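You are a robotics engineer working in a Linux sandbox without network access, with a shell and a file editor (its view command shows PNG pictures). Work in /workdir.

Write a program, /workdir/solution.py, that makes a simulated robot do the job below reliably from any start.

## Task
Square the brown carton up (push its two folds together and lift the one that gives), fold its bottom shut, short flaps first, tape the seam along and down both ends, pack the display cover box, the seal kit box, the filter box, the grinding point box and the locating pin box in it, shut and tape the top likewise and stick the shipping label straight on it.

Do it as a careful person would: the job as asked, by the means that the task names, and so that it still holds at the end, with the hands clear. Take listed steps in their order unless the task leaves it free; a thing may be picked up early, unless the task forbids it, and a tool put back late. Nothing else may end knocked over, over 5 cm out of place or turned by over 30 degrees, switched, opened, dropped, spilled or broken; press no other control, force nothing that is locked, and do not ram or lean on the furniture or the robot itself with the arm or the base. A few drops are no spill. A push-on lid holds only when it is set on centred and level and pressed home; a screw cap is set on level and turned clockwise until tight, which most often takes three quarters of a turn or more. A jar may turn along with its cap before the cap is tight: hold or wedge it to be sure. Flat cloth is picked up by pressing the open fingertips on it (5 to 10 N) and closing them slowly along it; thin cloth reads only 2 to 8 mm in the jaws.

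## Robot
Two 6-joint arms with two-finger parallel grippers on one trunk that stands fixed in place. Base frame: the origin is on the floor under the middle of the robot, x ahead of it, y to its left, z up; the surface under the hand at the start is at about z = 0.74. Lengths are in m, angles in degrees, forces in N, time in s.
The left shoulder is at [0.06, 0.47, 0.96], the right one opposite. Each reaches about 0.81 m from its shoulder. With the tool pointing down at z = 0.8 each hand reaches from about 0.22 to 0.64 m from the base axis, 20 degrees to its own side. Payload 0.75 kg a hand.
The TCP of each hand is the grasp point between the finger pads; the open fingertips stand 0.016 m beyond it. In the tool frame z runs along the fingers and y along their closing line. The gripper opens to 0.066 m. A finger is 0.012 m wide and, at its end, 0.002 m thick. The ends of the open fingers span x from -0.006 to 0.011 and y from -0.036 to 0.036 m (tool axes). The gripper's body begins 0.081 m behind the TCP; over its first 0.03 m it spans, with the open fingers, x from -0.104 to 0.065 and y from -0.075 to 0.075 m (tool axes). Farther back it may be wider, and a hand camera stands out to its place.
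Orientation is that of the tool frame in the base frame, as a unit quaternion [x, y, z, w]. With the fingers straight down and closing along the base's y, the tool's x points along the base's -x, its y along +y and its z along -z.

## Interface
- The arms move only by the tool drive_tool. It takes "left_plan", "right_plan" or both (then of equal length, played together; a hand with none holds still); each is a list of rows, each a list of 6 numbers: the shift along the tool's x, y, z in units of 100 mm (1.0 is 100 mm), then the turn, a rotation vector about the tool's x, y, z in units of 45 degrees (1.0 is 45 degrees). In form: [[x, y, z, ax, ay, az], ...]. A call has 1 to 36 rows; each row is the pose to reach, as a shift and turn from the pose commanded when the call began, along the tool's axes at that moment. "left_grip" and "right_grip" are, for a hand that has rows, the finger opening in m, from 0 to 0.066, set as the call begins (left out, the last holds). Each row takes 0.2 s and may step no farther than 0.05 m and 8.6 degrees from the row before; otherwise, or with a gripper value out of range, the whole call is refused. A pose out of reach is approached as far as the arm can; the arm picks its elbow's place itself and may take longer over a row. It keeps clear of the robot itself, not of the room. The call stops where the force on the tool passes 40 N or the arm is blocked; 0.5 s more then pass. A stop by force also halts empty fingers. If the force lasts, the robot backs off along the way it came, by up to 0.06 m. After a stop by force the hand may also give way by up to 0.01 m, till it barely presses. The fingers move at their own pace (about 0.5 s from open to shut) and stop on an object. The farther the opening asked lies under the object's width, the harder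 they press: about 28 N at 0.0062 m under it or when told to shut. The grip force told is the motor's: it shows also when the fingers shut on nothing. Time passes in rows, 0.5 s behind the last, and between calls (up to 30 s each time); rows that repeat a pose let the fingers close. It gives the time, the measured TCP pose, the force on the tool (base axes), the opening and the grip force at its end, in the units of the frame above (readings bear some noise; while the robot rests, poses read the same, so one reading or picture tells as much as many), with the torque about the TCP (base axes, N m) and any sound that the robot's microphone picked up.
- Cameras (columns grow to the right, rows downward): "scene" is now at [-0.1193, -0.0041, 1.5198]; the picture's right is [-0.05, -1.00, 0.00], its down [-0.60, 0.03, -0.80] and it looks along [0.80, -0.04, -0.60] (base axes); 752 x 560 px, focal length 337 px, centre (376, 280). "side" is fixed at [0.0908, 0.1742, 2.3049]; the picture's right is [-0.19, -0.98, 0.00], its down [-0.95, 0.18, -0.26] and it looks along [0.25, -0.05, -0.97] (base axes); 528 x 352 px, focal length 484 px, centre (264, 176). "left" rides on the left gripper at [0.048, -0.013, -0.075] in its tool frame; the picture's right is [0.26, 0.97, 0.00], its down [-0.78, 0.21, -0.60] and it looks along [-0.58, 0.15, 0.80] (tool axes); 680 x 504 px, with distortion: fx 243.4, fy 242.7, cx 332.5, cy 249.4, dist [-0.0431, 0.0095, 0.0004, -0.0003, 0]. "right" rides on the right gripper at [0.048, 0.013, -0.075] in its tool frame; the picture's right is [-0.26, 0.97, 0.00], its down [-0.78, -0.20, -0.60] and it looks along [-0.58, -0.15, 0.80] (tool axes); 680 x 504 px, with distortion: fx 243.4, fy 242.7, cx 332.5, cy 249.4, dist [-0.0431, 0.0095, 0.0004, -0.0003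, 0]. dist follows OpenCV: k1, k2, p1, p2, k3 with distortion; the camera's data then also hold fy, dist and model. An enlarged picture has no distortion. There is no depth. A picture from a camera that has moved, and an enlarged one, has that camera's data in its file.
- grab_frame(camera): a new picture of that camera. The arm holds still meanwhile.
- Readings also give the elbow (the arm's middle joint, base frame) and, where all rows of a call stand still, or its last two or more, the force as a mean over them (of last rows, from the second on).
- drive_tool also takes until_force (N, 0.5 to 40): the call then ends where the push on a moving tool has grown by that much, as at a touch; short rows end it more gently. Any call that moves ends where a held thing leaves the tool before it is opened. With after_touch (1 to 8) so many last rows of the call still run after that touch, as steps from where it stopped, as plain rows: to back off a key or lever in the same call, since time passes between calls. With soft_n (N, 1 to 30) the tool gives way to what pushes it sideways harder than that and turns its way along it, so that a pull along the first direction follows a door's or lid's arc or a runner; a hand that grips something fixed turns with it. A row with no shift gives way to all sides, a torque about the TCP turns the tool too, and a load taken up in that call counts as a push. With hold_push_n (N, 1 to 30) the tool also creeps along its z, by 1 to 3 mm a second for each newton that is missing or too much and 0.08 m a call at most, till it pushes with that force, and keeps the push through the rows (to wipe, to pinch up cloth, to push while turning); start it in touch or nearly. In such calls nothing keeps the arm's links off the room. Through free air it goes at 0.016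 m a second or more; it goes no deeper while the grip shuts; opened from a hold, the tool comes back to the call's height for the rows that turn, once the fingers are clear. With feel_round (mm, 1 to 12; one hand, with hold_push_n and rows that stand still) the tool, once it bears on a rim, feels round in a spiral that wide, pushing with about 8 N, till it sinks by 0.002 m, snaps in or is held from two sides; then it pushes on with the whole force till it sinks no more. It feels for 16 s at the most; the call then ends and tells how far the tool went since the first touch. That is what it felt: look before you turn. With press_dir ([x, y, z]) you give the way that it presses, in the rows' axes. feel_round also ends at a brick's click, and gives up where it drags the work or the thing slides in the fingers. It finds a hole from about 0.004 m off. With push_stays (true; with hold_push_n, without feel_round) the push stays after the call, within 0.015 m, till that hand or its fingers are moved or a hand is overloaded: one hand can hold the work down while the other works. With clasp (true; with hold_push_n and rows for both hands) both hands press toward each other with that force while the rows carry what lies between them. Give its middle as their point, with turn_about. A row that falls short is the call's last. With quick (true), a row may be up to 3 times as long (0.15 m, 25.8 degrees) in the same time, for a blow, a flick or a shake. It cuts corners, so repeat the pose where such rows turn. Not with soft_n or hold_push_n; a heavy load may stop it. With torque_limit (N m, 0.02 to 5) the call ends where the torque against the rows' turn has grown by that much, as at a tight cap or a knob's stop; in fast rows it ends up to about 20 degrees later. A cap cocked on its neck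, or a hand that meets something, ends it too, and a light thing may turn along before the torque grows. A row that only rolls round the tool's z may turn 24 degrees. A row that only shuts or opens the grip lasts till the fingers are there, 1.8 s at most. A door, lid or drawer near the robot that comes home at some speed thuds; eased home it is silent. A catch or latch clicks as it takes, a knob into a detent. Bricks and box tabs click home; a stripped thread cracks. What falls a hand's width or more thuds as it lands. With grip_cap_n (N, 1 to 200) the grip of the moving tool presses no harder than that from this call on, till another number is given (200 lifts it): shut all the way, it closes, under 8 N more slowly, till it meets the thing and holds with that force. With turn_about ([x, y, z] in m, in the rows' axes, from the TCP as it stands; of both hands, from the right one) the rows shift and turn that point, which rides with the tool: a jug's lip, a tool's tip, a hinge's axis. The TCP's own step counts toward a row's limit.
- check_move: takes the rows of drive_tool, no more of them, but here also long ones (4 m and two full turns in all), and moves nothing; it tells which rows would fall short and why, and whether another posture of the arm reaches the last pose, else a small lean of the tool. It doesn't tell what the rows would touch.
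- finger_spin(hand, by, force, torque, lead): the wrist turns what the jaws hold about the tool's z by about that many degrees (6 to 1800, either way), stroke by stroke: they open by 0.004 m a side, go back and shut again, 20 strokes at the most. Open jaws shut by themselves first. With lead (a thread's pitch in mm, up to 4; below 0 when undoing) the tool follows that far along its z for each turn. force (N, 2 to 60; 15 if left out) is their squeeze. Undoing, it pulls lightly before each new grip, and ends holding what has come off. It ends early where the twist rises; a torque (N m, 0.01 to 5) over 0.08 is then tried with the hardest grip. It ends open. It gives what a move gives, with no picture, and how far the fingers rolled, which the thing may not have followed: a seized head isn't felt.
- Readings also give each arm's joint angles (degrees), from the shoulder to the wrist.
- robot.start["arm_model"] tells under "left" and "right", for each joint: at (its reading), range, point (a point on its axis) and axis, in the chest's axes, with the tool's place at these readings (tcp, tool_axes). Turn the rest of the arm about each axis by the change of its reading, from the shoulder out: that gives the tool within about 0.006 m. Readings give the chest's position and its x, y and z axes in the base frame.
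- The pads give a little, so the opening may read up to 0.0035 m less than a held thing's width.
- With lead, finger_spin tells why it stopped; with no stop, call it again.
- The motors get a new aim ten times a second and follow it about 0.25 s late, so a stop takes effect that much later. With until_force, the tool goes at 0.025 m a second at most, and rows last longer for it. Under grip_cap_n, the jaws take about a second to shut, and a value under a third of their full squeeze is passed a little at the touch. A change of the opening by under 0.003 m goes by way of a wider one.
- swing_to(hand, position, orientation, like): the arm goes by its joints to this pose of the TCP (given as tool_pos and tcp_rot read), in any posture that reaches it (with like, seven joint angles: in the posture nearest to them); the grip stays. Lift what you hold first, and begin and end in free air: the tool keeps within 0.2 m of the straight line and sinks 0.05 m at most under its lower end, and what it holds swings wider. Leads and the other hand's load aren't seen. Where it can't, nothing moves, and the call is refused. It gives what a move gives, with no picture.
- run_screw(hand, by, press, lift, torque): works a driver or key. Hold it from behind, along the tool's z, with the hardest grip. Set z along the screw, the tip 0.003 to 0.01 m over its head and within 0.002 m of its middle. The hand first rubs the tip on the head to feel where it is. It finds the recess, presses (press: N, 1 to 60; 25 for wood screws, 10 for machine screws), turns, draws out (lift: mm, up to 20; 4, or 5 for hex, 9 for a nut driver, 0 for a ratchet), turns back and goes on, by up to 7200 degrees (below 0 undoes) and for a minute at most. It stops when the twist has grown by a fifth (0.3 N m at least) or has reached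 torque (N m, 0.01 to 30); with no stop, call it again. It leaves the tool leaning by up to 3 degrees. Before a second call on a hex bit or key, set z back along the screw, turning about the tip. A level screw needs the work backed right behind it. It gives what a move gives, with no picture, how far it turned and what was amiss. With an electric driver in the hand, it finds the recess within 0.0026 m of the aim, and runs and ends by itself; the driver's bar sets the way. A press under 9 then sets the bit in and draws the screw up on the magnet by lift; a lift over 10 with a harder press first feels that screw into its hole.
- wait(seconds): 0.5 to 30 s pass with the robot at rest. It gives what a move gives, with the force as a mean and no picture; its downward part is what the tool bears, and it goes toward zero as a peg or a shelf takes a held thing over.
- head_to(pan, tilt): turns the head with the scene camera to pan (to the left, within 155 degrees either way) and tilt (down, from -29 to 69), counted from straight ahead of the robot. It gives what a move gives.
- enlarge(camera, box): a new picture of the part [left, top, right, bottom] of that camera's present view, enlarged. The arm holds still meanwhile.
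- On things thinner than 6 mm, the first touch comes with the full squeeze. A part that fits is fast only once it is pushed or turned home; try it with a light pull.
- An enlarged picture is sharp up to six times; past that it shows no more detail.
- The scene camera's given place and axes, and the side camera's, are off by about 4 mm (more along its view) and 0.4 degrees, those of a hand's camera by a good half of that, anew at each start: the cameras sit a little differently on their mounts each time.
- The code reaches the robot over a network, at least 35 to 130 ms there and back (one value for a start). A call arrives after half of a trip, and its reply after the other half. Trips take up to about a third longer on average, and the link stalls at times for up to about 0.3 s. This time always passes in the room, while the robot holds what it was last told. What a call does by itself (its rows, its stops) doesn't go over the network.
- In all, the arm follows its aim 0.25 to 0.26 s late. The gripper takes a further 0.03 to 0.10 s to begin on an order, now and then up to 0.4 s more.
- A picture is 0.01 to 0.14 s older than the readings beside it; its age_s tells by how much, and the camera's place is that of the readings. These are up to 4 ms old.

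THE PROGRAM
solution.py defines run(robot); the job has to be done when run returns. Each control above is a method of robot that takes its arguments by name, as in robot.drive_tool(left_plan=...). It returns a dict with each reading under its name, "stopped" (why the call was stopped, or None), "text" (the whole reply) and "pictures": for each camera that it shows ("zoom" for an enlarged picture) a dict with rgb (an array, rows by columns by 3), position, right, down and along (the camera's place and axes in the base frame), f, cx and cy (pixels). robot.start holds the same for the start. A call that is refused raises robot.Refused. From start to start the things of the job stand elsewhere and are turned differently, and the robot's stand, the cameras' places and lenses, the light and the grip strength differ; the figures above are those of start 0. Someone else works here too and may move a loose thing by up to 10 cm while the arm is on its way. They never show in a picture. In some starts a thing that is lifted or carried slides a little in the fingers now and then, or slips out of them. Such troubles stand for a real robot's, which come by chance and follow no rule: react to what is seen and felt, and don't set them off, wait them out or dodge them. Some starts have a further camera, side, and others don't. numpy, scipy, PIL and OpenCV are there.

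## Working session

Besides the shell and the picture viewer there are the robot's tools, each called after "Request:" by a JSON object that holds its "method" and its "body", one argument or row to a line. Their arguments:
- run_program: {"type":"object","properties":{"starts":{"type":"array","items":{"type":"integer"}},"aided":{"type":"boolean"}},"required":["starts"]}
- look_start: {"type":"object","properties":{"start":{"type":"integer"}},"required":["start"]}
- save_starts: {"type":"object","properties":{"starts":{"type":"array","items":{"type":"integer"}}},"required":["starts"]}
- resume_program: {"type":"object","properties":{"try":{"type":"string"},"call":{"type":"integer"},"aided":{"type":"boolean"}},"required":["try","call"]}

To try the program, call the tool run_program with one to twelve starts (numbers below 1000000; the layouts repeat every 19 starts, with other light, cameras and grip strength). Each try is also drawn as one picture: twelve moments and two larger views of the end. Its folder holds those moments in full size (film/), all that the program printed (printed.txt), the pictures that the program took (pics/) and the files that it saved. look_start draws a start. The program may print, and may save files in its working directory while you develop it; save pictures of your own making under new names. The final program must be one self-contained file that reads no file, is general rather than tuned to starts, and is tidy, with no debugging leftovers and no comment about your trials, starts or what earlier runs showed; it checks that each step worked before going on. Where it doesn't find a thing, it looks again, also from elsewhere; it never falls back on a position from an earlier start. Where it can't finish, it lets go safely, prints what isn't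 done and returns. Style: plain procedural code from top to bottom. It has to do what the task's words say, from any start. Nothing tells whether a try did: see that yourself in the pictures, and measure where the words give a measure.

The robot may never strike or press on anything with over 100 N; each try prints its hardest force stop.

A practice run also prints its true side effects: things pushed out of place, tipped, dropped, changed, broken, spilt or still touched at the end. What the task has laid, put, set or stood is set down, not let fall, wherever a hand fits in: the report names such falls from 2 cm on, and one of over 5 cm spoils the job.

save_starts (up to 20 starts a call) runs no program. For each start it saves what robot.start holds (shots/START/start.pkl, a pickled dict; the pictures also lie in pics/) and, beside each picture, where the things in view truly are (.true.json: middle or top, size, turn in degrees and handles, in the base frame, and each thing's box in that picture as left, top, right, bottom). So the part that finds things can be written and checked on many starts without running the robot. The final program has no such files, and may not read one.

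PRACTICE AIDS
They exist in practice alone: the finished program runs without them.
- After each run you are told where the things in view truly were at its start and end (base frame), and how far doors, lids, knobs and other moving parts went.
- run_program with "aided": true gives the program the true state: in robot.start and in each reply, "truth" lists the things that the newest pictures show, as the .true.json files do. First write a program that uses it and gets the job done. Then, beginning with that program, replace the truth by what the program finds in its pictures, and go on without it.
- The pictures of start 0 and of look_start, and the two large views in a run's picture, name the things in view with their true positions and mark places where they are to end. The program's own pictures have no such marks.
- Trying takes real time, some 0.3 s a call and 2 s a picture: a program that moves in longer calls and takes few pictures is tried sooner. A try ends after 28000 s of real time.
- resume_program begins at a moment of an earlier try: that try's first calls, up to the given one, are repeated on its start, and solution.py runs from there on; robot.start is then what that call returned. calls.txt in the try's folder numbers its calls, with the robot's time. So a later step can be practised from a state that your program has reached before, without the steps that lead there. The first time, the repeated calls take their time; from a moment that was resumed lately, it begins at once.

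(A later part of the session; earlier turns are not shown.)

```bash
cd /workdir; for s in 21 22 27 31; do echo == $s; grep -E "^MARK|TAPED|FAILED|tape shows|near wall|Stopped|STOP|REFUSED|LABEL|calib|heard|SHORT" runs/079_start$s/log.txt | cut -c1-170 | tr '\n' ';' | sed 's/MARK //g'; echo; done; tail -12 runs/079_start27/log.txt | cut -c1-200
```

```text
== 21
calib 18 {'left': array([-0.2963,  0.071 , -0.1404,  1.3233, -0.6072, -0.    ]), 'right': array([ 1.077 ,  0.3226, -0.5217, -3.0642,  0.3241, -0.    ])} [ 0.0008 -0.001  ;finding the things 68 t 66.1;squaring up 94 t 111.9;stood 106 t 132.6;short 120 t 167.2;shutting the bottom 137 t 196.4;gun 151 t 218.0;aside 178 t 249.0;near wall -0.04 True;   214 heard: snap;tape shows [1.07 1.08 1.09 1.1  1.12 1.14 1.16 1.18 1.19 1.2  1.21 1.25 1.24];TAPED True;taped 220 t 293.1;taping the bottom 230 t 312.8;over 243 t 339.2;spread 253 t 359.2;display cover box 270 t 382.3;seal kit box 287 t 404.3;filter box 304 t 425.4;grinding point box 322 t 448.1;locating pin box 339 t 469.7;packing 339 t 469.7;short 355 t 506.8;shutting the top 364 t 523.6;gun 378 t 544.9;aside 407 t 577.3;near wall -0.034 True;   440 heard: snap;tape shows [1.07 1.08 1.09 1.1  1.13 1.14 1.16 1.17 1.19 1.2  1.21 1.22 1.21];TAPED True;taped 446 t 619.8;taping the top 456 t 639.3;LABEL [ 0.0024 -0.0011 -0.844 ] -2.0860275839426947;labelling 488 t 698.1;
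== 22
calib 18 {'left': array([ 0.0242,  0.0933, -0.3051,  0.0954, -0.588 ,  0.    ]), 'right': array([-1.4147,  0.0014, -0.2533,  3.3601,  0.2941,  0.    ])} [ 0.0022 -0.0033 ;finding the things 64 t 60.9;squaring up 90 t 107.1;stood 101 t 126.6;short 115 t 160.8;shutting the bottom 132 t 189.2;gun 145 t 209.2;   174 heard: snap;FAR END FAILED;TAPED False;taped 181 t 246.5;FAR END FAILED;TAPED False;taped 217 t 283.9;FAR END FAILED;TAPED False;taped 253 t 320.9;FAR END FAILED;   288 heard: snap;TAPED False;taped 289 t 356.9;Stopped: the tape does not hold. Not done: taping the bottom, packing, shutting the top, taping the top, labelling.;
== 27
calib 18 {'left': array([-0.386 ,  0.1889,  0.0462, -0.0012,  2.3783, -0.    ]), 'right': array([-1.0323,  0.1354, -0.1892,  3.2125,  1.3383, -0.    ])} [-0.0025  0.0041 ;finding the things 62 t 61.5;Stopped: the carton is not to be seen. Not done: squaring up, shutting the bottom, taping the bottom, packing, shutting the top, taping the top, labelling.;
== 31
calib 18 {'left': array([ 0.5819,  0.0398, -0.34  , -0.795 , -0.6393, -0.    ]), 'right': array([-0.3929, -0.1876, -0.4203,  0.7683,  0.5345,  0.    ])} [-0.0027 -0.0008 ;finding the things 62 t 62.7;squaring up 88 t 110.2;stood 100 t 131.1;short 114 t 166.0;shutting the bottom 132 t 196.7;gun 146 t 217.7;FAR END FAILED;   176 heard: snap;TAPED False;taped 177 t 251.8;FAR END FAILED;   212 heard: snap;TAPED False;taped 213 t 290.2;FAR END FAILED;TAPED False;taped 249 t 327.5;FAR END FAILED;TAPED False;taped 285 t 364.3;Stopped: the tape does not hold. Not done: taping the bottom, packing, shutting the top, taping the top, labelling.;
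block blue [ 0.2601 -0.4989 26.5968] 0.67
block white [ 0.5126  0.3467 25.6868] 0.69
match [-0.0026  0.0017  0.      0.      0.      4.3141] 0.468
MARK finding the things 62 t 61.5
 C=([0.326, 0.074, 0.742], -93.0, 0)
slots [  0.356   0.323   0.077 -94.   ]
match [  0.322    0.0755 -92.4431] 0.149
slots [  0.369   0.325   0.075 -94.   ]
match [  0.3223   0.0739 -92.347 ] 0.147
slots [  0.343   0.327   0.079 -94.   ]
match [  0.3225   0.0769 -92.7183] 0.147
Stopped: the carton is not to be seen. Not done: squaring up, shutting the bottom, taping the bottom, packing, shutting the top, taping the top, labelling.
```

```bash
cd /workdir; ls; wc -l src/*.py; cat src/f_tape.py
```

```text
__pycache__
dev
last.sh
lg.sh
mk.sh
mont.py
pics
runs
shots
show.sh
sk.sh
solution.py
src
start0
tl.sh
  334 src/a_core.py
    8 src/b_dims.py
  463 src/c_see.py
  118 src/c_things.py
  100 src/d_square.py
   90 src/d_turn.py
  136 src/dbg.py
   88 src/e_flaps.py
  249 src/f_tape.py
  159 src/g_pack.py
   79 src/h_label.py
   66 src/z_run.py
 1890 total


# ---------------------------------------------------------------- taping

GUN_WEIGHT, GUN_MASS_CENTRE = 4.5, vec(0.11, 0.005, 0)
GUN_GRIP = vec(0.045, 0, -0.005)
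GUN_SLIP = vec(0.01, 0, -0.002)         # in the tool frame, as it droops
GUN_DROOP = 45                          # lifted, it turns in the jaws until its tail meets the gripper
GUN_LEAN = 2                            # keeps it against that stop when it is pressed down
WALL_PUSH, TOP_PUSH = 8, 10
AT_WALL = LENGTH / 2 + ROLLER_RADIUS


def carry_gun(axes, roller):
    """Note the gun's axes and its roller's place in the tool frame."""
    state["gun"] = axes, roller
    state["right"].update(contact=roller, load=(GUN_WEIGHT, roller + axes @ (GUN_MASS_CENTRE - ROLLER)))


def gun_axes(run, rise):
    """The gun running along run, handle ahead and raised by rise."""
    u, w = -cos(rise) * run - sin(rise) * Z, np.cross(Z, run)
    return np.column_stack([u, np.cross(w, u), w]) @ rot(Y, GUN_LEAN)


def roller_at(point, run, rise, push=NO_PUSH):
    axes, roller = state["gun"]
    tool = gun_axes(run, rise) @ axes.T
    return pose(point - tool @ roller, tool, push)


def roller_place():
    position, axes, _ = measured("right")
    return position + axes @ state["gun"][1]


def fit_gun(picture, held, spread, least, hiding=np.zeros((0, 4, 3)), **options):
    """The gun's axes and roller in the tool frame as a picture shows them, beginning from held."""
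    (position, tool, _), (axes, roller) = measured("right"), held
    shape = gun_at(picture, position + tool @ (roller - axes @ ROLLER), tool @ axes, GUN_GRIP, tool, hiding)
    found, merit = fit(picture, edge_field(picture), shape, np.zeros(6), spread, **options)
    note('gun', found, round(merit, 2)); sketch(picture, shape, found)
    if merit < least:
        return held
    turned_axes = Rotation.from_rotvec(found[3:], degrees=True).as_matrix() @ axes
    return turned_axes, roller + found[:3] + (turned_axes - axes) @ (ROLLER - GUN_GRIP)


def follow_gun():
    """The gun turns in the jaws under load: follow that by its roll in the hand's camera."""
    before = state["roll"]
    state["roll"] = axes, roller = fit_gun(hand_view("right", (0, 0, 0.58, 0.43)), before, (0.006, 0.0005, 0.006, 0.5, 10, 12), 0.2,
                                           blurs=(20, 9, 4), rows=160, rounds=18)
    turn = axes @ before[0].T
    carry_gun(turn @ state["gun"][0], roller + turn @ (state["gun"][1] - before[1]))
    centre,along=state['carton']; gstate('h',centre+top_height()*Z,-along)


def sight_gun():
    """Take the arm's and the hand camera's errors out of the gun's place, with the scene camera."""
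    follow_gun()
    centre, along = state["carton"]
    carton = block_shape(vec(LENGTH, WIDTH, HEIGHT), top_height() - HEIGHT)(np.array([[*centre[:2], heading(along)]]))[1][0]
    picture = look_at(roller_place() + 0.1 * Z, 0.15)
    carry_gun(*fit_gun(picture, state["gun"], (0.004, 0.004, 0.004, 3, 3, 7), 0.22, carton))
    gstate('s',centre+top_height()*Z,-along)


def gun_arc(handle, u):
    """Poses of the right hand from the lying gun's handle up round its nose."""
    v = np.cross(Z, u)
    axes, handle = frame(-Z, -v), handle + GUN_HEIGHT * Z
    twist = inverse("right", pose(handle, axes))[5] % 360 - 360
    axes = rot(Z, min(0, twist + 171)) @ axes
    start = handle + GUN_GRIP[0] * u + GUN_GRIP[2] * Z
    nose = start + (ROLLER[0] + ROLLER_RADIUS - GUN_GRIP[0]) * u
    return [pose(nose + rot(v, angle) @ (start - nose), axes) for angle in np.linspace(0, GUN_DROOP, 6)]


def gun_is_at(handle, u):
    """Whether the hand's camera shows the roll's red hub where it is expected."""
    picture = hand_view("right", (0, 0, 1, 1))
    hub = handle + rot(Z, heading(u)) @ ROLL + (GUN_HEIGHT + TAPE_WIDTH / 2) * Z
    patches = blobs(ndimage.binary_opening(painted(picture, "red"), iterations=2), 300)
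    off = [np.linalg.norm(cv2.minEnclosingCircle(np.float32(on_plane(picture, pixels, hub[2])[:, :2]))[0] - hub[:2]) for pixels in patches]
    note('hub off', np.round(off, 3))
    return min(off, default=1) < 0.016


def holds_gun():
    return 0.014 < opening("right") < 0.03


def take_gun():
    """Take the lying gun by its handle and raise it."""
    for _ in range(4):
        park("right")
        handle, u = state["things"]["gun"] = search("tape gun", find_gun)
        if np.linalg.norm(handle - state["gun's place"][0]) > 0.03:
            state["gun's place"] = handle, u
        arc = gun_arc(handle, u)
        swing("right", shifted(arc[0], 0.1 * Z))
        grip("right", 0.055)
        if not gun_is_at(handle, u):
            continue
        move(right=arc[0])
        settle("right")
        grip("right", 0, grip_cap_n=12)
        if holds_gun():
            lying = frame(Z, np.cross(Z, u))
            axes = arc[0][1].T @ rot(lying[:, 1], GUN_DROOP) @ lying
            carry_gun(axes, axes @ (ROLLER - GUN_GRIP) + GUN_SLIP)
            state["roll"] = state["gun"]
            move(right=arc[1:], step=0.025)
            move(right=shifted(arc[0], 0.27 * Z), right_grip=0, grip_cap_n=200)
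            move(right=pose(wanted("right")[0], rot(Z, -100) @ wanted("right")[1]))
            if holds_gun():
                return
        state["right"].update(contact=TIP, load=None)
        move(right=shifted(wanted("right"), 0.1 * Z), right_grip=0.055, grip_cap_n=200)
    raise Trouble("the tape gun cannot be taken")


def put_gun_back():
    """Lower the gun onto its nose and lay it on its side."""
    arc = gun_arc(*state["gun's place"])
    high = pose(arc[0][0] + 0.27 * Z, rot(Z, -100) @ arc[0][1])
    move(right=[high, shifted(arc[-1], 0.08 * Z), arc[-1]], step=0.03)
    state["right"].update(contact=TIP, load=None)
    move(right=arc[-2::-1], step=0.015); rep('gun down', 'right')
    grip("right", 0.055)
    shift("right", 0.15 * Z)


def roll(ahead, up, rise, forward=0.0, down=0.0, follow=True):
    """Lead the roller to a place told from the seam's middle; the left hand pushes back. Returns what was heard."""
    centre, along = state["carton"]
    hold = wanted("left")
    state["sounds"] = ""
    move(left=pose(*hold[:2], hold[2][2] * Z + 0.7 * forward * along), step=0.009,
         right=roller_at(centre - ahead * along + (top_height() + up) * Z, -along, rise, -forward * along - down * Z))
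    d=roller_place()-centre-top_height()*Z; note('  at %.0f %.0f -> %.0f %.0f'%(ahead*1000,up*1000,-d@along*1000,d[2]*1000), state["sounds"])
    if follow:
        follow_gun()
    return state["sounds"]


def run_down_wall(ahead, rise, push):
    """Roll down an end wall, to about its middle. Returns how far, and whether the tape was heard to come off."""
    first = "rip" in roll(ahead, -0.027, rise, push) + roll(ahead, -0.027, rise, push)
    for up in (-0.034, -0.04, -0.046, -0.052):
        more = "rip" in roll(ahead, up, rise, push)
        if first and more:
            return up, True
        first = first or more
    return up, False


def tape_far_end():
    """The far wall, its edge and the start of the seam. Returns whether the tape was heard to come off all the way."""
    centre, along = state["carton"]
    ready = roller_at(centre + 0.16 * along + (top_height() + 0.03) * Z, -along, 90)
    move(right=[shifted(ready, -0.1 * Y), ready])
    sight_gun()
    roll(-0.145, -0.027, 90)
    settle("right")
    _, stuck = run_down_wall(-AT_WALL, 90, WALL_PUSH)
    roll(-AT_WALL, -0.027, 90, WALL_PUSH, follow=False)
    heard = roll(-AT_WALL, -0.005, 90, WALL_PUSH)
    for ahead, up, forward in ((-AT_WALL, -0.002, 3), (-AT_WALL, 0.013, 2), (-0.096, 0.016, 1)):
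        heard += roll(ahead, up, 88, forward, follow=False)
    sight_gun()
    heard += "".join(roll(ahead, ROLLER_RADIUS, rise, 1.5, TOP_PUSH) for ahead, rise in ((-0.094, 84), (-0.07, 75), (-0.045, 75)))
    return stuck and "snap" not in heard and heard.count("rip") > 2


def tape_near_end():
    """The rest of the seam and the near wall, then the cut. Returns whether the strip was heard to stay whole."""
    heard = "".join(roll(ahead, ROLLER_RADIUS, 75, 1.5, TOP_PUSH, follow=ahead > 0.04) for ahead in (-0.015, 0.015, 0.04, 0.065))
    heard += "".join(roll(0.09, ROLLER_RADIUS, rise, 0, 9) for rise in (75, 50, 30))
    for ahead, up, down in ((0.106, 0.012, 7), (0.116, 0.014, 1), (0.13, 0.01, 0)):
        heard += roll(ahead, up, 30, 0, down)
    heard += "".join(roll(AT_WALL, -0.006, 30, -push) for push in (0, 3.5, 5.5, 7))
    up, stuck = run_down_wall(AT_WALL, 30, -7); note('near wall', up, stuck)
    cut_tape(up)
    return "snap" not in heard


def cut_tape(up):
    """Tip the gun until its blade meets the tape, and draw it away."""
    for rise in (38, 45, 52, 60):
        if "snap" in roll(AT_WALL, up, rise, -5, follow=False):
            break
    roll(0.16, up, rise, follow=False)
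    roll(0.17, 0.05, 60)


def hold_beside_seam():
    centre, along = state["carton"]
    left = np.cross(Z, along)
    axes, point = aim(heading(-left), 35), centre + top_height() * Z + 0.03 * along + 0.058 * left
    move(left=[shifted(measured("left"), 0.04 * Z), tip_at(point + 0.04 * Z, axes), tip_at(point, axes),
               tip_at(point, axes, -18 * Z)], step=0.025)


def tape_shows():
    """Whether the scene camera sees tape all along the seam and on the near wall: it is redder than the card beside it."""
    centre, along = state["carton"]
    top, right = centre + top_height() * Z, np.cross(along, Z)
    picture = look_at(top - 0.03 * along, 0.15)
    light = cv2.GaussianBlur(np.float32(picture["rgb"]) + 5, (0, 0), 2)
    spots = np.array([top + ahead * along for ahead in np.linspace(-0.095, 0.095, 11)]
                     + [top - LENGTH / 2 * along - down * Z for down in (0.016, 0.03)])

    def redness(aside):
        column, row = (project(picture, spots + aside * right) - 0.5).T
        return ndimage.map_coordinates(light[..., 0] / light[..., 1], (row, column), order=1, mode="nearest")

    contrast = np.maximum(redness(0.006), redness(0.014)) / redness(0.055); note('tape shows', contrast.round(2)); cv2.imwrite('s%04d.jpg' % DEV['n'], picture['rgb'][:, :, ::-1])
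    return (contrast > 1.04).all()


def tape_seam():
    """One strip along the seam and down both ends, while the left hand holds the flaps shut."""
    shut, beside, taped = (90, 90, 90, 90), False, False
    park("right")
    find_carton(shut, leeway=2)
    take_gun(); mark('gun')
    for _ in range(4):
        if not holds_gun():
            raise Trouble("the tape gun is lost")
        if tape_far_end():
            if not beside:
                hold_beside_seam()
                beside = True
            find_carton(shut, leeway=2); cart(); mark('aside')
            taped = tape_near_end()
        else:
            roll(-0.045, 0.06, 75); note('FAR END FAILED')
        shift("right", -0.22 * Y)
        find_carton(shut, leeway=2)
        taped = taped and tape_shows(); note('TAPED', taped); mark('taped')
        if taped:
            break
    put_gun_back()
    shift("left", 0.1 * Z)
    park(); note(state["gun's place"], find_gun())
    if not taped or min(find_carton(shut)[2:]) < 78:
        raise Trouble("the tape does not hold")
```

```bash
cd /workdir; ./tl.sh runs/079_start22 150 | head -120; cat tl.sh; cat mk.sh
```

```text
calib 18 {'left': array([ 0.0242,  0.0933, -0.3051,  0.0954, -0.588 ,  0.    ]), 'right': array([-1.4147,  0.0014, -0.2533,  3.3601,  0.2941,  0.    ]
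block white [  0.5495   0.3958 -32.5475] 0.55
block green [  0.6016   0.2877 167.3941] 0.57
block yellow [ 0.6873  0.1595 85.0063] 0.62
block red [ 0.7016 -0.2796 27.6107] 0.19
block red [  0.5909   0.5321 122.748 ] 0.65
block blue [ 0.2749 -0.3513 -0.1339] 0.18
block blue [0.2776 0.3912 0.6452] 0.19
block blue [ 0.5202 -0.4601 50.2198] 0.69
block white [0.7167 0.3706 9.942 ] 0.59
match [-0.0032  0.001   0.      0.      0.      2.0362] 0.465
MARK finding the things 64 t 60.9
 C=([0.462, 0.083, 0.742], -81.0, 0)
slots [  0.363   0.472   0.085 -82.   ]
match [  0.4696   0.0817 -81.5877] 0.231
stance (np.float64(0.9544288607389868), (0, (0, -5)))
table l tip [0.449 0.204 0.741] err [-2. -1.  2.] rot [-0.3  0.5 -0.4] F [-10.   7.  13.] w 0.0 q [ 23.  37. 105.  50.  33. -11.]
table r tip [ 0.507 -0.175  0.747] err [-0. -3.  3.] rot [-0.   0.7 -0.3] F [-14.  -9.  12.] w 0.0301 q [25. 52. 68. 24. 62.  6.]
rise -0.0001301752728063083
hinge l tip [0.45  0.204 0.744] err [ 0. -1.  1.] rot [ 0.  -0.2 -0.2] F [ 4. -1. -4.] w 0.0 q [ 23.  36. 105.  50.  34. -10.]
hinge r tip [ 0.507 -0.169  0.755] err [ 0. -1.  1.] rot [ 0.   0.1 -0.2] F [4. 1. 1.] w 0.0301 q [26. 51. 68. 24. 62.  7.]
touch l tip [0.452 0.18  0.745] err [-0. -2.  2.] rot [-0.3  0.   0.2] F [-7.  6.  3.] w 0.0 q [ 26.  38. 102.  49.  33.  -6.]
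touch r tip [ 0.507 -0.17   0.755] err [ 0. -2.  1.] rot [-0.1  0.2 -0.3] F [2. 0. 0.] w 0.0302 q [26. 51. 68. 23. 62.  7.]
pinch l tip [0.453 0.181 0.743] err [-1. -6.  2.] rot [-0.4 -0.2 -0.2] F [0. 6. 6.] w 0.0 q [ 26.  38. 102.  49.  33.  -7.]
pinch r tip [ 0.508 -0.169  0.757] err [ 1. -0.  3.] rot [-0.1  0.1 -0.3] F [ -5. -13.   0.] w 0.0317 q [26. 51. 68. 23. 62.  7.]
12 -1
14 1
17 3
26 7
36 15
82 l tip [0.379 0.102 0.75 ] err [-1. -6.  4.] rot [-0.7 -0.1 -0.1] F [-3.  6.  2.] w 0.0 q [ 37.  36. 107.  67.  31. -21.]
82 r tip [ 0.377 -0.119  0.902] err [-3.  4.  3.] rot [0.3 0.2 0.2] F [5. 0. 2.] w 0.0302 q [ 37.  16. 102.  33.  48.  17.]
133 l tip [0.379 0.209 0.946] err [-1.  0. -0.] rot [-0.1  0.2 -0.1] F [ 0. -1. -3.] w 0.0 q [ 23.   5. 112.  40.  56.   2.]
133 r tip [ 0.389 -0.008  0.86 ] err [ 9. -8. -1.] rot [-0.5  0.1 -0.8] F [-4. -6.  9.] w 0.0297 q [47. 34. 82. 28. 45. 31.]
 C=([0.378, -0.019, 0.742], -88.0, 0) Fbf=0.0 Ftf=0.7 bbf=0.0 btf=0.0 bw=45.0 rbf=-0.0 rtf=-0.0 rw=135.0
88 l tip [0.381 0.209 0.948] err [1. 0. 2.] rot [-0.3 -0.2  0.1] F [ 2. -1. -1.] w 0.0 q [ 23.   4. 111.  40.  56.   2.]
88 r tip [ 0.379 -0.106  0.902] err [-1.  1.  1.] rot [ 0.  -0.1  0.1] F [5. 5. 2.] w 0.0299 q [ 38.  17. 100.  32.  47.  19.]
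 C=([0.375, -0.024, 0.742], -88.0, 0) Ftf=0.7 bbf=0.0 btf=0.0 bw=84.9 ltf=-0.0 lw=95.1 rbf=-0.0 rw=95.1
match [  0.3785  -0.0248 -88.585   92.1536] 0.284
 C=([0.375, -0.024, 0.742], -88.0, 0) btf=0.0 bw=87.8 lbf=-0.0 ltf=-0.0 lw=92.2 rbf=-0.0 rtf=-0.0 rw=92.2
MARK squaring up 90 t 107.1
 C=([0.375, -0.024, 0.742], -88.0, 0) btf=0.0 bw=87.8 lbf=-0.0 ltf=-0.0 lw=92.2 rbf=-0.0 rtf=-0.0 rw=92.2
clamped l tip [0.373 0.091 0.818] err [ 2.  1. -0.] rot [-0.1  0.4  0.7] F [-2. 14. -2.] w 0.0301 q [  32.   31.  117.  102.   47. -143.]
clamped r tip [ 0.381 -0.141  0.819] err [ 4. -1.  1.] rot [ 0.2 -0.  -0.5] F [  1. -14.  -1.] w 0.0301 q [  24.   30.  119.   93.   53. -144.]
 C=([0.377, -0.024, 0.742], -88.0, 0) bbf=0.0 bw=91.3 lbf=-0.0 ltf=-0.0 lw=88.7 rbf=-0.0 rtf=-0.0 rw=88.7
turned l tip [0.381 0.112 0.922] err [ 1. -1. -0.] rot [-0.1 -0.3 -0.1] F [ 5.  8. -6.] w 0.0301 q [ 24.  32. 119. 111.  79. -63.]
turned r tip [ 0.382 -0.113  0.922] err [ 2.  0. -0.] rot [ 0.1 -0.4 -0.3] F [ 6. -9. -5.] w 0.0299 q [ 23.  32. 119. 111.  79. -63.]
 C=([0.305, -0.001, 0.917], -90.0, 88) bbf=0.0 bw=90.2 lbf=-0.0 ltf=-0.0 lw=89.8 rbf=-0.0 rtf=-0.0 rw=89.8
match [  0.3833  -0.0001 -90.181    0.1789   1.3114   1.2139   2.9685  -8.3255] 0.266
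 C=([0.303, 0.0, 0.862], -90.0, 88) Fbf=0.0 bbf=0.0 lbf=-0.0 ltf=0.0 lw=90.2 rbf=-0.0 rtf=0.0 rw=90.2
MARK stood 101 t 126.6
155 l tip [0.379 0.085 0.875] err [-4. -7. -2.] rot [-0.3 -0.1 -0.5] F [-3. -2.  3.] w 0.0 q [47. 29. 81.  6. 64. 44.]
155 r tip [ 0.378 -0.085  0.875] err [-5.  7. -2.] rot [ 0.1 -0.1  0.5] F [-3.  2.  2.] w 0.0 q [48. 29. 81.  6. 64. 45.]
 C=([0.298, 0.002, 0.861], -91.0, 88) bbf=0.0 bw=90.8 lbf=147.7 ltf=0.9 lw=89.2 rbf=148.3 rtf=-0.1 rw=89.2
match [  0.379   -0.0002 -90.9946  -0.8712  88.5097  89.5183   2.9785  -8.6848] 0.227
MARK short 115 t 160.8
yawed r tip [ 0.345 -0.098  0.955] err [-2.  2.  1.] rot [0.1 0.2 0.7] F [-7. -4.  3.] w 0.0023 q [45. 27. 70. 14. 88. 69.]
match [  0.3799  -0.0291 -22.652   -2.2341  88.0958  87.5181  -0.3735  -1.8786] 0.264
90 l tip [ 0.393 -0.004  0.92 ] err [ 2.  0. -3.] rot [0.2 0.1 0.4] F [ 3. -3.  8.] w 0.0 q [41. 33. 77. 49. 56.  5.]
90 r tip [ 0.373 -0.056  0.922] err [ 3. -2. -1.] rot [ 0.1 -0.3 -0.6] F [3. 1. 8.] w 0.0 q [37. 25. 92. 52. 57. -6.]
 C=([0.349, -0.095, 0.866], -24.0, 90) Fbf=88.6 bbf=90.3 btf=1.2 bw=91.4 lbf=90.0 lw=88.6 rbf=90.2 rw=88.6
MARK shutting the bottom 132 t 189.2
 C=([0.349, -0.095, 0.866], -24.0, 90) Fbf=88.6 bbf=90.3 btf=1.2 bw=91.4 lbf=90.0 lw=88.6 rbf=90.2 rw=88.6
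match [  0.3564  -0.0259 -11.397    3.4176  89.9886  90.0405  90.0763  90.2531] 0.185
match [-0.0034  0.0009  0.      0.      0.      1.9538] 0.469
hub off [0.007 0.123]
MARK gun 145 t 209.2
 0.3 h -148 -4 17 r89 y-1 n-6 | -148 -6 21 r89 y-3 n-6 | tw-2 dr49 0.42 s -160 -7 18 r85 y-1 n-6 | -150 -6 21 r88 y-3 n-6 | tw-4 dr49
  at -145 -27 -> -147 -12  0.31 h -148 -1 -13 r89 y-0 n-3 | -136 1 -8 r92 y-4 n-3 | tw-4 dr49
  at -126 -27 -> -108 -40 rip 0.25 h -122 3 -40 r88 y-4 n-0 | -118 -2 -42 r88 y-3 n-1 | tw-10 dr48
  at -126 -27 -> -115 -39  0.3 h -125 1 -41 r88 y-3 n-1 | -117 2 -42 r90 y-4 n-0 | tw-14 dr47
  at -126 -34 -> -121 -45  0.3 h -129 3 -48 r88 y-3 n-0 | -119 4 -47 r91 y-4 n0 | tw-18 dr46
  at -126 -40 -> -125 -51  0.3 h -132 5 -54 r88 y-2 n-0 | -119 7 -51 r92 y-3 n0 | tw-22 dr44
  at -126 -46 -> -128 -58  0.31 h -135 7 -61 r87 y-1 n-0 | -120 12 -56 r92 y-5 n-0 | tw-25 dr44
  at -126 -52 -> -131 -63  0.33 h -135 7 -64 r88 y-0 n-1 | -117 10 -58 r94 y-0 n-0 | tw-26 dr43
  at -126 -27 -> -130 -41 
  at -126 -5 -> -128 -16 rip 0.34 h -129 4 -17 r90 y1 n-1 | -110 5 -8 r97 y2 n-1 | tw-27 dr43
  at -126 -2 -> -129 -13 rip
  at -126 13 -> -130 7 rip
  at -96 16 -> -88 7  0.12 h -88 -2 7 r89 y-0 n-1 | -31 -22 28 r106 y10 n-4 | tw-27 dr43 0.16 s -88 -2 7 r89 y-0 n-1 | -31 -22 28 r106 y10 n-4 | tw-27
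  at -94 12 -> -81 -3  0.13 h -81 2 -3 r86 y-0 n-1 | -19 -20 18 r105 y12 n-3 | tw-27 dr43
   174 heard: snap
  at -70 12 -> -58 4 snap 0.11 h -58 -0 4 r77 y0 n-2 | 9 -19 17 r97 y12 n-5 | tw-27 dr43
  at -45 12 -> -48 6  0.11 h -48 6 6 r76 y1 n-2 | 15 -16 16 r94 y12 n-6 | tw-27 dr43
  at -45 60 -> -48 53  0.11 h -48 4 53 r75 y0 n-1 | 15 -16 61 r93 y9 n-6 | tw-27 dr43
FAR END FAILED
match [ 0.3491 -0.0229 -9.8092 -2.3787 90.0622 89.9922 90.6914 90.6131] 0.257
TAPED False
MARK taped 181 t 246.5
 0.13 h -144 7 8 r91 y0 n-2 | -85 -18 35 r110 y13 n-3 | tw-27 dr43 0.16 s -144 7 8 r91 y0 n-2 | -85 -18 35 r110 y13 n-3 | tw-27 dr43
  at -145 -27 -> -144 -8  0.12 h -144 -8 -8 r90 y1 n-4 | -80 -25 21 r111 y15 n-2 | tw-27 dr43
  at -126 -27 -> -81 -30  0.05 h -81 -14 -30 r94 y-2 n-1 | -1 -33 17 r122 y16 n5 | tw-27 dr43
  at -126 -27 -> -81 -30  0.06 h -81 -14 -30 r94 y-2 n-1 | -1 -32 17 r122 y15 n5 | tw-27 dr43
  at -126 -34 -> -82 -30  0.05 h -82 -15 -30 r94 y-2 n-2 | -3 -34 16 r121 y17 n5 | tw-27 dr43
  at -126 -40 -> -83 -31  0.05 h -83 -18 -31 r94 y-1 n-3 | -3 -33 16 r121 y16 n5 | tw-27 dr43
  at -126 -46 -> -84 -32  0.05 h -84 -19 -32 r94 y-1 n-3 | -1 -32 18 r122 y16 n5 | tw-27 dr43
  at -126 -52 -> -85 -33  0.04 h -85 -21 -33 r94 y-1 n-4 | -3 -33 16 r122 y18 n6 | tw-27 dr43
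  at -126 -27 -> -82 -32 
  at -126 -5 -> -82 -16  0.08 h -82 -11 -16 r94 y-3 n-0 | -19 -36 15 r115 y13 n-0 | tw-27 dr43
  at -126 -2 -> -108 -11 
  at -126 13 -> -116 0 
  at -96 16 -> -94 6  0.1 h -94 3 6 r88 y-1 n-1 | -31 -23 30 r108 y15 n-2 | tw-27 dr43 0.14 s -94 3 6 r88 y-1 n-1 | -31 -23 30 r108 y15 n-2 | tw-27 dr
  at -94 12 -> -86 -4  0.1 h -86 5 -4 r85 y-1 n-0 | -20 -21 18 r106 y15 n-2 | tw-27 dr43
  at -70 12 -> -63 4  0.13 h -63 3 4 r76 y-1 n-1 | 8 -21 17 r97 y16 n-4 | tw-27 dr43
  at -45 12 -> -57 7  0.1 h -57 9 7 r75 y1 n-1 | 10 -20 17 r95 y18 n-6 | tw-27 dr43
  at -45 60 -> -50 56  0.1 h -50 5 56 r75 y-0 n-1 | 13 -18 65 r93 y16 n-5 | tw-27 dr43
FAR END FAILED
match [ 0.3511 -0.0227 -9.6941 -1.1878 89.9414 90.0321 90.675  90.5065] 0.271
TAPED False
MARK taped 217 t 283.9
 0.11 h -141 10 19 r90 y-0 n-2 | -82 -14 41 r109 y15 n-2 | tw-27 dr43 0.18 s -141 10 19 r90 y-0 n-2 | -82 -14 41 r109 y15 n-2 | tw-27 dr43
  at -145 -27 -> -145 -7  0.1 h -145 -6 -7 r90 y1 n-4 | -76 -25 20 r112 y16 n-2 | tw-27 dr43
  at -126 -27 -> -83 -29  0.05 h -83 -16 -29 r94 y-2 n-2 | 3 -31 18 r122 y16 n6 | tw-27 dr43
  at -126 -27 -> -84 -28  0.05 h -84 -16 -28 r94 y-2 n-2 | 0 -33 17 r122 y17 n6 | tw-27 dr43
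  at -126 -34 -> -84 -28  0.05 h -84 -17 -28 r94 y-2 n-2 | 1 -33 17 r122 y17 n6 | tw-27 dr43
  at -126 -40 -> -84 -29  0.05 h -84 -18 -29 r94 y-1 n-3 | 1 -33 17 r122 y17 n6 | tw-27 dr43
  at -126 -46 -> -85 -29  0.05 h -85 -19 -29 r94 y-1 n-3 | 1 -32 18 r123 y17 n6 | tw-27 dr43
  at -126 -52 -> -87 -31  0.05 h -87 -21 -31 r93 y-1 n-4 | -1 -33 17 r122 y18 n6 | tw-27 dr43
  at -126 -27 -> -84 -29 
  at -126 -5 -> -82 -17  0.06 h -82 -13 -17 r94 y-3 n-0 | -9 -37 18 r117 y14 n1 | tw-27 dr43
#!/bin/bash
# compact tape log
awk '/^gun/{m=$NF; next} /^  at/{if(l)print l; l=$0; next} /^G/{sub(/^G/,""); l=l " " m $0; next} {if(l)print l; l=""; print}' $1/log.txt | cut -c1-${2:-170}
# mk.sh [run call]...
cd /workdir
: > /tmp/res.txt
while [ -n "$1" ]; do grep -m1 "^RESUME=($2," /workdir/runs/$1/states.txt | sed 's/^RESUME=\(.*\)$/RESUMES.append(\1)/' >> /tmp/res.txt; shift; shift; done
wc -l < /tmp/res.txt
cat src/[a-z]_*.py src/dbg.py /tmp/res.txt dev/e.py > solution.py; python3 -m py_compile solution.py 2>&1 | cut -c1-200
```

```bash
cd /workdir; ./tl.sh runs/079_start31 150 | sed -n '/MARK shutting the bottom/,$p' | head -50; echo; ./tl.sh runs/079_start21 150 | sed -n '/MARK shutting the bottom/,$p' | head -52
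```

```text
MARK shutting the bottom 132 t 196.7
 C=([0.359, -0.092, 0.866], -30.0, 90) Fbf=90.3 Ftf=2.4 bbf=90.3 btf=1.8 bw=92.0 lbf=90.1 lw=88.0 rbf=90.1
match [  0.3955  -0.0282 -30.0925   3.0873  90.0078  89.9886  90.1256  89.4114] 0.263
match [-0.0027  0.001   0.      0.      0.      4.1745] 0.492
hub off [0.009 0.122]
MARK gun 146 t 217.7
 0.29 h -160 -6 30 r88 y-2 n-4 | -147 -9 32 r92 y-0 n-4 | tw-2 dr47 0.48 s -154 -11 33 r90 y2 n-5 | -147 -13 34 r93 y4 n-4 | tw2 dr48
  at -145 -27 -> -144 -26  0.32 h -144 -2 -26 r90 y0 n-3 | -136 3 -26 r92 y-3 n-1 | tw3 dr49
  at -126 -27 -> -102 -24 rip 0.28 h -117 1 -24 r88 y-4 n-1 | -118 -0 -30 r86 y-6 n-0 | tw-3 dr47
  at -126 -27 -> -110 -22  0.3 h -121 -1 -24 r88 y-3 n-1 | -117 3 -28 r88 y-7 n1 | tw-7 dr46
  at -126 -34 -> -115 -32  0.32 h -124 1 -34 r88 y-3 n-1 | -117 1 -36 r90 y-1 n1 | tw-11 dr45
  at -126 -40 -> -118 -37 rip 0.31 h -126 1 -40 r88 y-3 n-1 | -117 3 -40 r90 y-2 n1 | tw-15 dr43
  at -126 -27 -> -118 -28 rip
  at -126 -5 -> -119 -5 rip 0.32 h -131 4 -9 r87 y-3 n-0 | -118 7 -6 r91 y-4 n1 | tw-20 dr41
  at -126 -2 -> -128 5 
  at -126 13 -> -116 14 rip
  at -96 16 -> -90 17  0.08 h -90 -3 17 r88 y-0 n-2 | -31 -21 34 r106 y12 n-2 | tw-20 dr41 0.12 s -90 -3 17 r88 y-0 n-2 | -31 -21 34 r106 y12 n-2 | tw
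  at -94 12 -> -84 3  0.07 h -84 3 3 r85 y-1 n-1 | -21 -15 18 r104 y12 n-1 | tw-20 dr41
  at -70 12 -> -59 8 snap, rip 0.06 h -59 2 8 r77 y-0 n-2 | 13 -9 16 r97 y13 n-0 | tw-20 dr41
  at -45 12 -> -35 8 rip 0.06 h -35 3 8 r76 y-1 n-1 | 35 -9 16 r97 y14 n-0 | tw-20 dr41
  at -45 60 -> -47 69  0.07 h -47 2 69 r75 y-1 n-3 | 23 -12 74 r95 y16 n-2 | tw-20 dr41
FAR END FAILED
   176 heard: snap
match [  0.3931  -0.031  -30.2353   3.2441  90.0382  90.0247  90.0316  89.6375] 0.235
TAPED False
MARK taped 177 t 251.8
 0.06 h -154 0 29 r90 y-0 n-2 | -94 -19 48 r109 y14 n0 | tw-20 dr41 0.13 s -154 0 29 r90 y-0 n-2 | -94 -19 48 r109 y14 n0 | tw-20 dr41
  at -145 -27 -> -145 -11  0.07 h -145 -6 -11 r90 y1 n-4 | -75 -20 15 r112 y15 n1 | tw-20 dr41
  at -126 -27 -> -71 -27  0.09 h -71 -12 -27 r94 y-2 n-2 | 12 -24 18 r122 y15 n8 | tw-20 dr41
  at -126 -27 -> -69 -27  0.09 h -69 -12 -27 r94 y-2 n-2 | 12 -22 19 r122 y13 n7 | tw-20 dr41
  at -126 -34 -> -68 -27  0.09 h -68 -15 -27 r95 y-2 n-2 | 13 -23 17 r122 y15 n8 | tw-20 dr41
  at -126 -40 -> -66 -31  0.08 h -66 -16 -31 r95 y-1 n-3 | 18 -21 18 r124 y14 n9 | tw-20 dr41
  at -126 -46 -> -67 -35  0.08 h -67 -16 -35 r95 y-1 n-3 | 20 -22 18 r125 y15 n11 | tw-20 dr41
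  at -126 -52 -> -65 -47  0.07 h -65 -17 -47 r96 y-1 n-3 | 33 -15 21 r132 y15 n18 | tw-20 dr41
  at -126 -27 -> -69 -28 
  at -126 -5 -> -72 -10  0.1 h -72 -8 -10 r94 y-2 n-1 | -8 -31 16 r114 y13 n-0 | tw-20 dr41
  at -126 -2 -> -108 -6 
  at -126 13 -> -115 4 
  at -96 16 -> -89 9  0.08 h -89 1 9 r88 y-0 n-1 | -23 -25 30 r109 y14 n-2 | tw-20 dr41 0.09 s -89 1 9 r88 y-0 n-1 | -23 -25 30 r109 y14 n-2 | tw-20 d
  at -94 12 -> -84 -3  0.09 h -84 4 -3 r85 y-1 n-0 | -12 -18 16 r107 y15 n-0 | tw-20 dr41
  at -70 12 -> -60 4 rip 0.05 h -60 2 4 r76 y-1 n-1 | 19 -13 15 r100 y16 n-0 | tw-20 dr41
  at -45 12 -> -42 4 rip 0.06 h -42 4 4 r76 y-0 n-1 | 38 -14 16 r100 y17 n0 | tw-20 dr41
  at -45 60 -> -46 64  0.05 h -46 2 64 r75 y-1 n-2 | 32 -16 73 r98 y15 n-3 | tw-20 dr41
FAR END FAILED
   212 heard: snap
match [  0.3925  -0.0315 -30.2274   3.1697  90.0006  89.9741  89.9998  89.8522] 0.213
TAPED False
MARK taped 213 t 290.2
 0.05 h -155 3 28 r90 y-0 n-2 | -88 -24 53 r111 y15 n-2 | tw-20 dr41 0.09 s -155 3 28 r90 y-0 n-2 | -89 -24 52 r111 y15 n-2 | tw-20 dr41
  at -145 -27 -> -144 -13  0.06 h -144 -6 -13 r90 y1 n-4 | -71 -26 16 r114 y17 n-0 | tw-20 dr41

MARK shutting the bottom 137 t 196.4
 C=([0.352, -0.095, 0.866], -24.0, 90) Fbf=90.3 Ftf=1.8 bbf=90.3 bw=91.6 lbf=90.0 lw=88.4 rbf=90.0 rw=88.4
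match [  0.3781  -0.0282 -21.6295   2.6935  89.999   90.0302  90.3987  89.7743] 0.242
match [-0.003   0.0011  0.      0.      0.      4.5011] 0.474
hub off [0.005 0.123]
MARK gun 151 t 218.0
 0.28 h -163 -1 28 r88 y-2 n-3 | -166 -10 31 r87 y-3 n-4 | tw-3 dr46 0.5 s -172 -7 29 r85 y-3 n-4 | -166 -10 31 r87 y-3 n-4 | tw-5 dr47
  at -145 -27 -> -146 -27  0.28 h -146 -2 -28 r90 y0 n-2 | -139 -2 -26 r91 y-1 n-2 | tw-5 dr48
  at -126 -27 -> -109 -25 rip 0.28 h -117 -5 -24 r89 y-2 n-2 | -117 -8 -27 r88 y-3 n-2 | tw-8 dr48
  at -126 -27 -> -110 -25  0.27 h -115 -4 -25 r90 y-2 n-2 | -117 -7 -30 r88 y-2 n-1 | tw-10 dr47
  at -126 -34 -> -114 -34 rip 0.27 h -118 -3 -38 r90 y-2 n-1 | -118 -4 -41 r89 y-3 n0 | tw-12 dr46
  at -126 -27 -> -116 -30 rip
  at -126 -5 -> -116 -6 rip 0.29 h -120 -0 -6 r89 y-1 n-1 | -117 -2 -7 r90 y-0 n0 | tw-14 dr45
  at -126 -2 -> -124 -2 
  at -126 13 -> -121 14 
  at -96 16 -> -91 16  0.31 h -83 -9 12 r91 y2 n-3 | -72 -4 17 r94 y-1 n-2 | tw-10 dr46 0.42 s -80 -3 13 r92 y1 n-2 | -72 -4 17 r94 y-1 n-2 | tw-11 dr
  at -94 12 -> -85 9 rip 0.31 h -76 0 10 r87 y2 n-1 | -66 -4 14 r90 y5 n-1 | tw-8 dr44
  at -70 12 -> -63 11  0.31 h -61 3 11 r76 y0 n-1 | -50 1 14 r79 y0 n-1 | tw-7 dr44
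  at -45 12 -> -39 11 rip 0.31 h -39 3 10 r76 y-0 n-1 | -26 2 13 r79 y-1 n-1 | tw-7 dr43
match [  0.3784  -0.0268 -21.5177   2.9905  90.0106  90.0285  90.8416  89.6461] 0.258
 C=([0.349, -0.097, 0.866], -21.0, 90) Fbf=90.3 bbf=89.9 btf=-1.1 bw=87.6 lbf=90.3 rbf=90.1 rw=92.4
MARK aside 178 t 249.0
  at -15 12 -> -9 10 rip
  at 15 12 -> 21 11 rip
  at 40 12 -> 46 10 rip
  at 65 12 -> 71 10 rip 0.32 h 72 4 11 r76 y-0 n-1 | 84 3 13 r79 y-1 n-1 | tw-7 dr43
  at 90 12 -> 86 11 rip 0.32 h 86 3 11 r75 y-0 n-2 | 98 2 13 r78 y-2 n-1 | tw-7 dr43
  at 90 12 -> 94 12  0.29 h 93 9 13 r50 y-0 n1 | 102 3 12 r52 y-1 n-0 | tw-8 dr40
  at 90 12 -> 94 7 rip 0.28 h 90 9 14 r28 y-1 n1 | 99 2 9 r31 y-1 n-0 | tw-10 dr38
  at 106 12 -> 103 10 rip 0.3 h 101 4 14 r29 y-1 n0 | 108 -0 9 r30 y-1 n-0 | tw-12 dr37
  at 116 14 -> 116 17  0.31 h 124 -0 5 r34 y1 n-3 | 135 -3 -1 r37 y1 n-3 | tw-7 dr36
  at 130 10 -> 130 12  0.32 h 131 -0 11 r30 y-2 n-1 | 140 -2 6 r33 y-2 n-1 | tw-7 dr36
  at 126 -6 -> 127 -7  0.32 h 127 -0 -8 r30 y-2 n-1 | 138 -2 -14 r33 y-2 n-1 | tw-7 dr36
  at 126 -6 -> 121 -7  0.3 h 123 1 -10 r30 y-1 n-1 | 135 0 -16 r34 y-1 n-1 | tw-5 dr36
  at 126 -6 -> 119 -7 rip 0.29 h 120 3 -10 r30 y-0 n-1 | 135 1 -18 r35 y-1 n-0 | tw-4 dr34
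  at 126 -6 -> 112 -4 rip 0.26 h 122 3 -15 r33 y2 n-2 | 135 2 -21 r37 y1 n-2 | tw1 dr33
  at 126 -27 -> 117 -25 rip 0.26 h 123 13 -31 r32 y3 n-0 | 135 7 -37 r35 y1 n-1 | tw4 dr29
  at 126 -27 -> 121 -28  0.25 h 122 8 -29 r30 y0 n-0 | 135 1 -34 r33 y-2 n-2 | tw5 dr28
  at 126 -34 -> 121 -32  0.23 h 124 12 -35 r30 y2 n0 | 135 -2 -38 r32 y-2 n-3 | tw6 dr24
  at 126 -40 -> 124 -39 rip 0.21 h 123 6 -39 r30 y-1 n-0 | 135 -7 -42 r31 y-4 n-4 | tw6 dr23
near wall -0.04 True
  at 126 -40 -> 123 -38 rip
  at 126 -40 -> 123 -37 
   214 heard: snap
  at 126 -40 -> 126 -36 snap
  at 160 -40 -> 161 -39 
  at 170 50 -> 170 52  0.25 h 164 -7 56 r58 y-4 n-4 | 173 -15 57 r59 y-3 n-7 | tw4 dr26
match [  0.3795  -0.0246 -21.3468   2.8187  89.9554  89.9911  90.1164  89.9639] 0.241
tape shows [1.07 1.08 1.09 1.1  1.12 1.14 1.16 1.18 1.19 1.2  1.21 1.25 1.24]
TAPED True
MARK taped 220 t 293.1
match [-0.0029  0.0007  0.      0.      0.      4.877 ] 0.472
```

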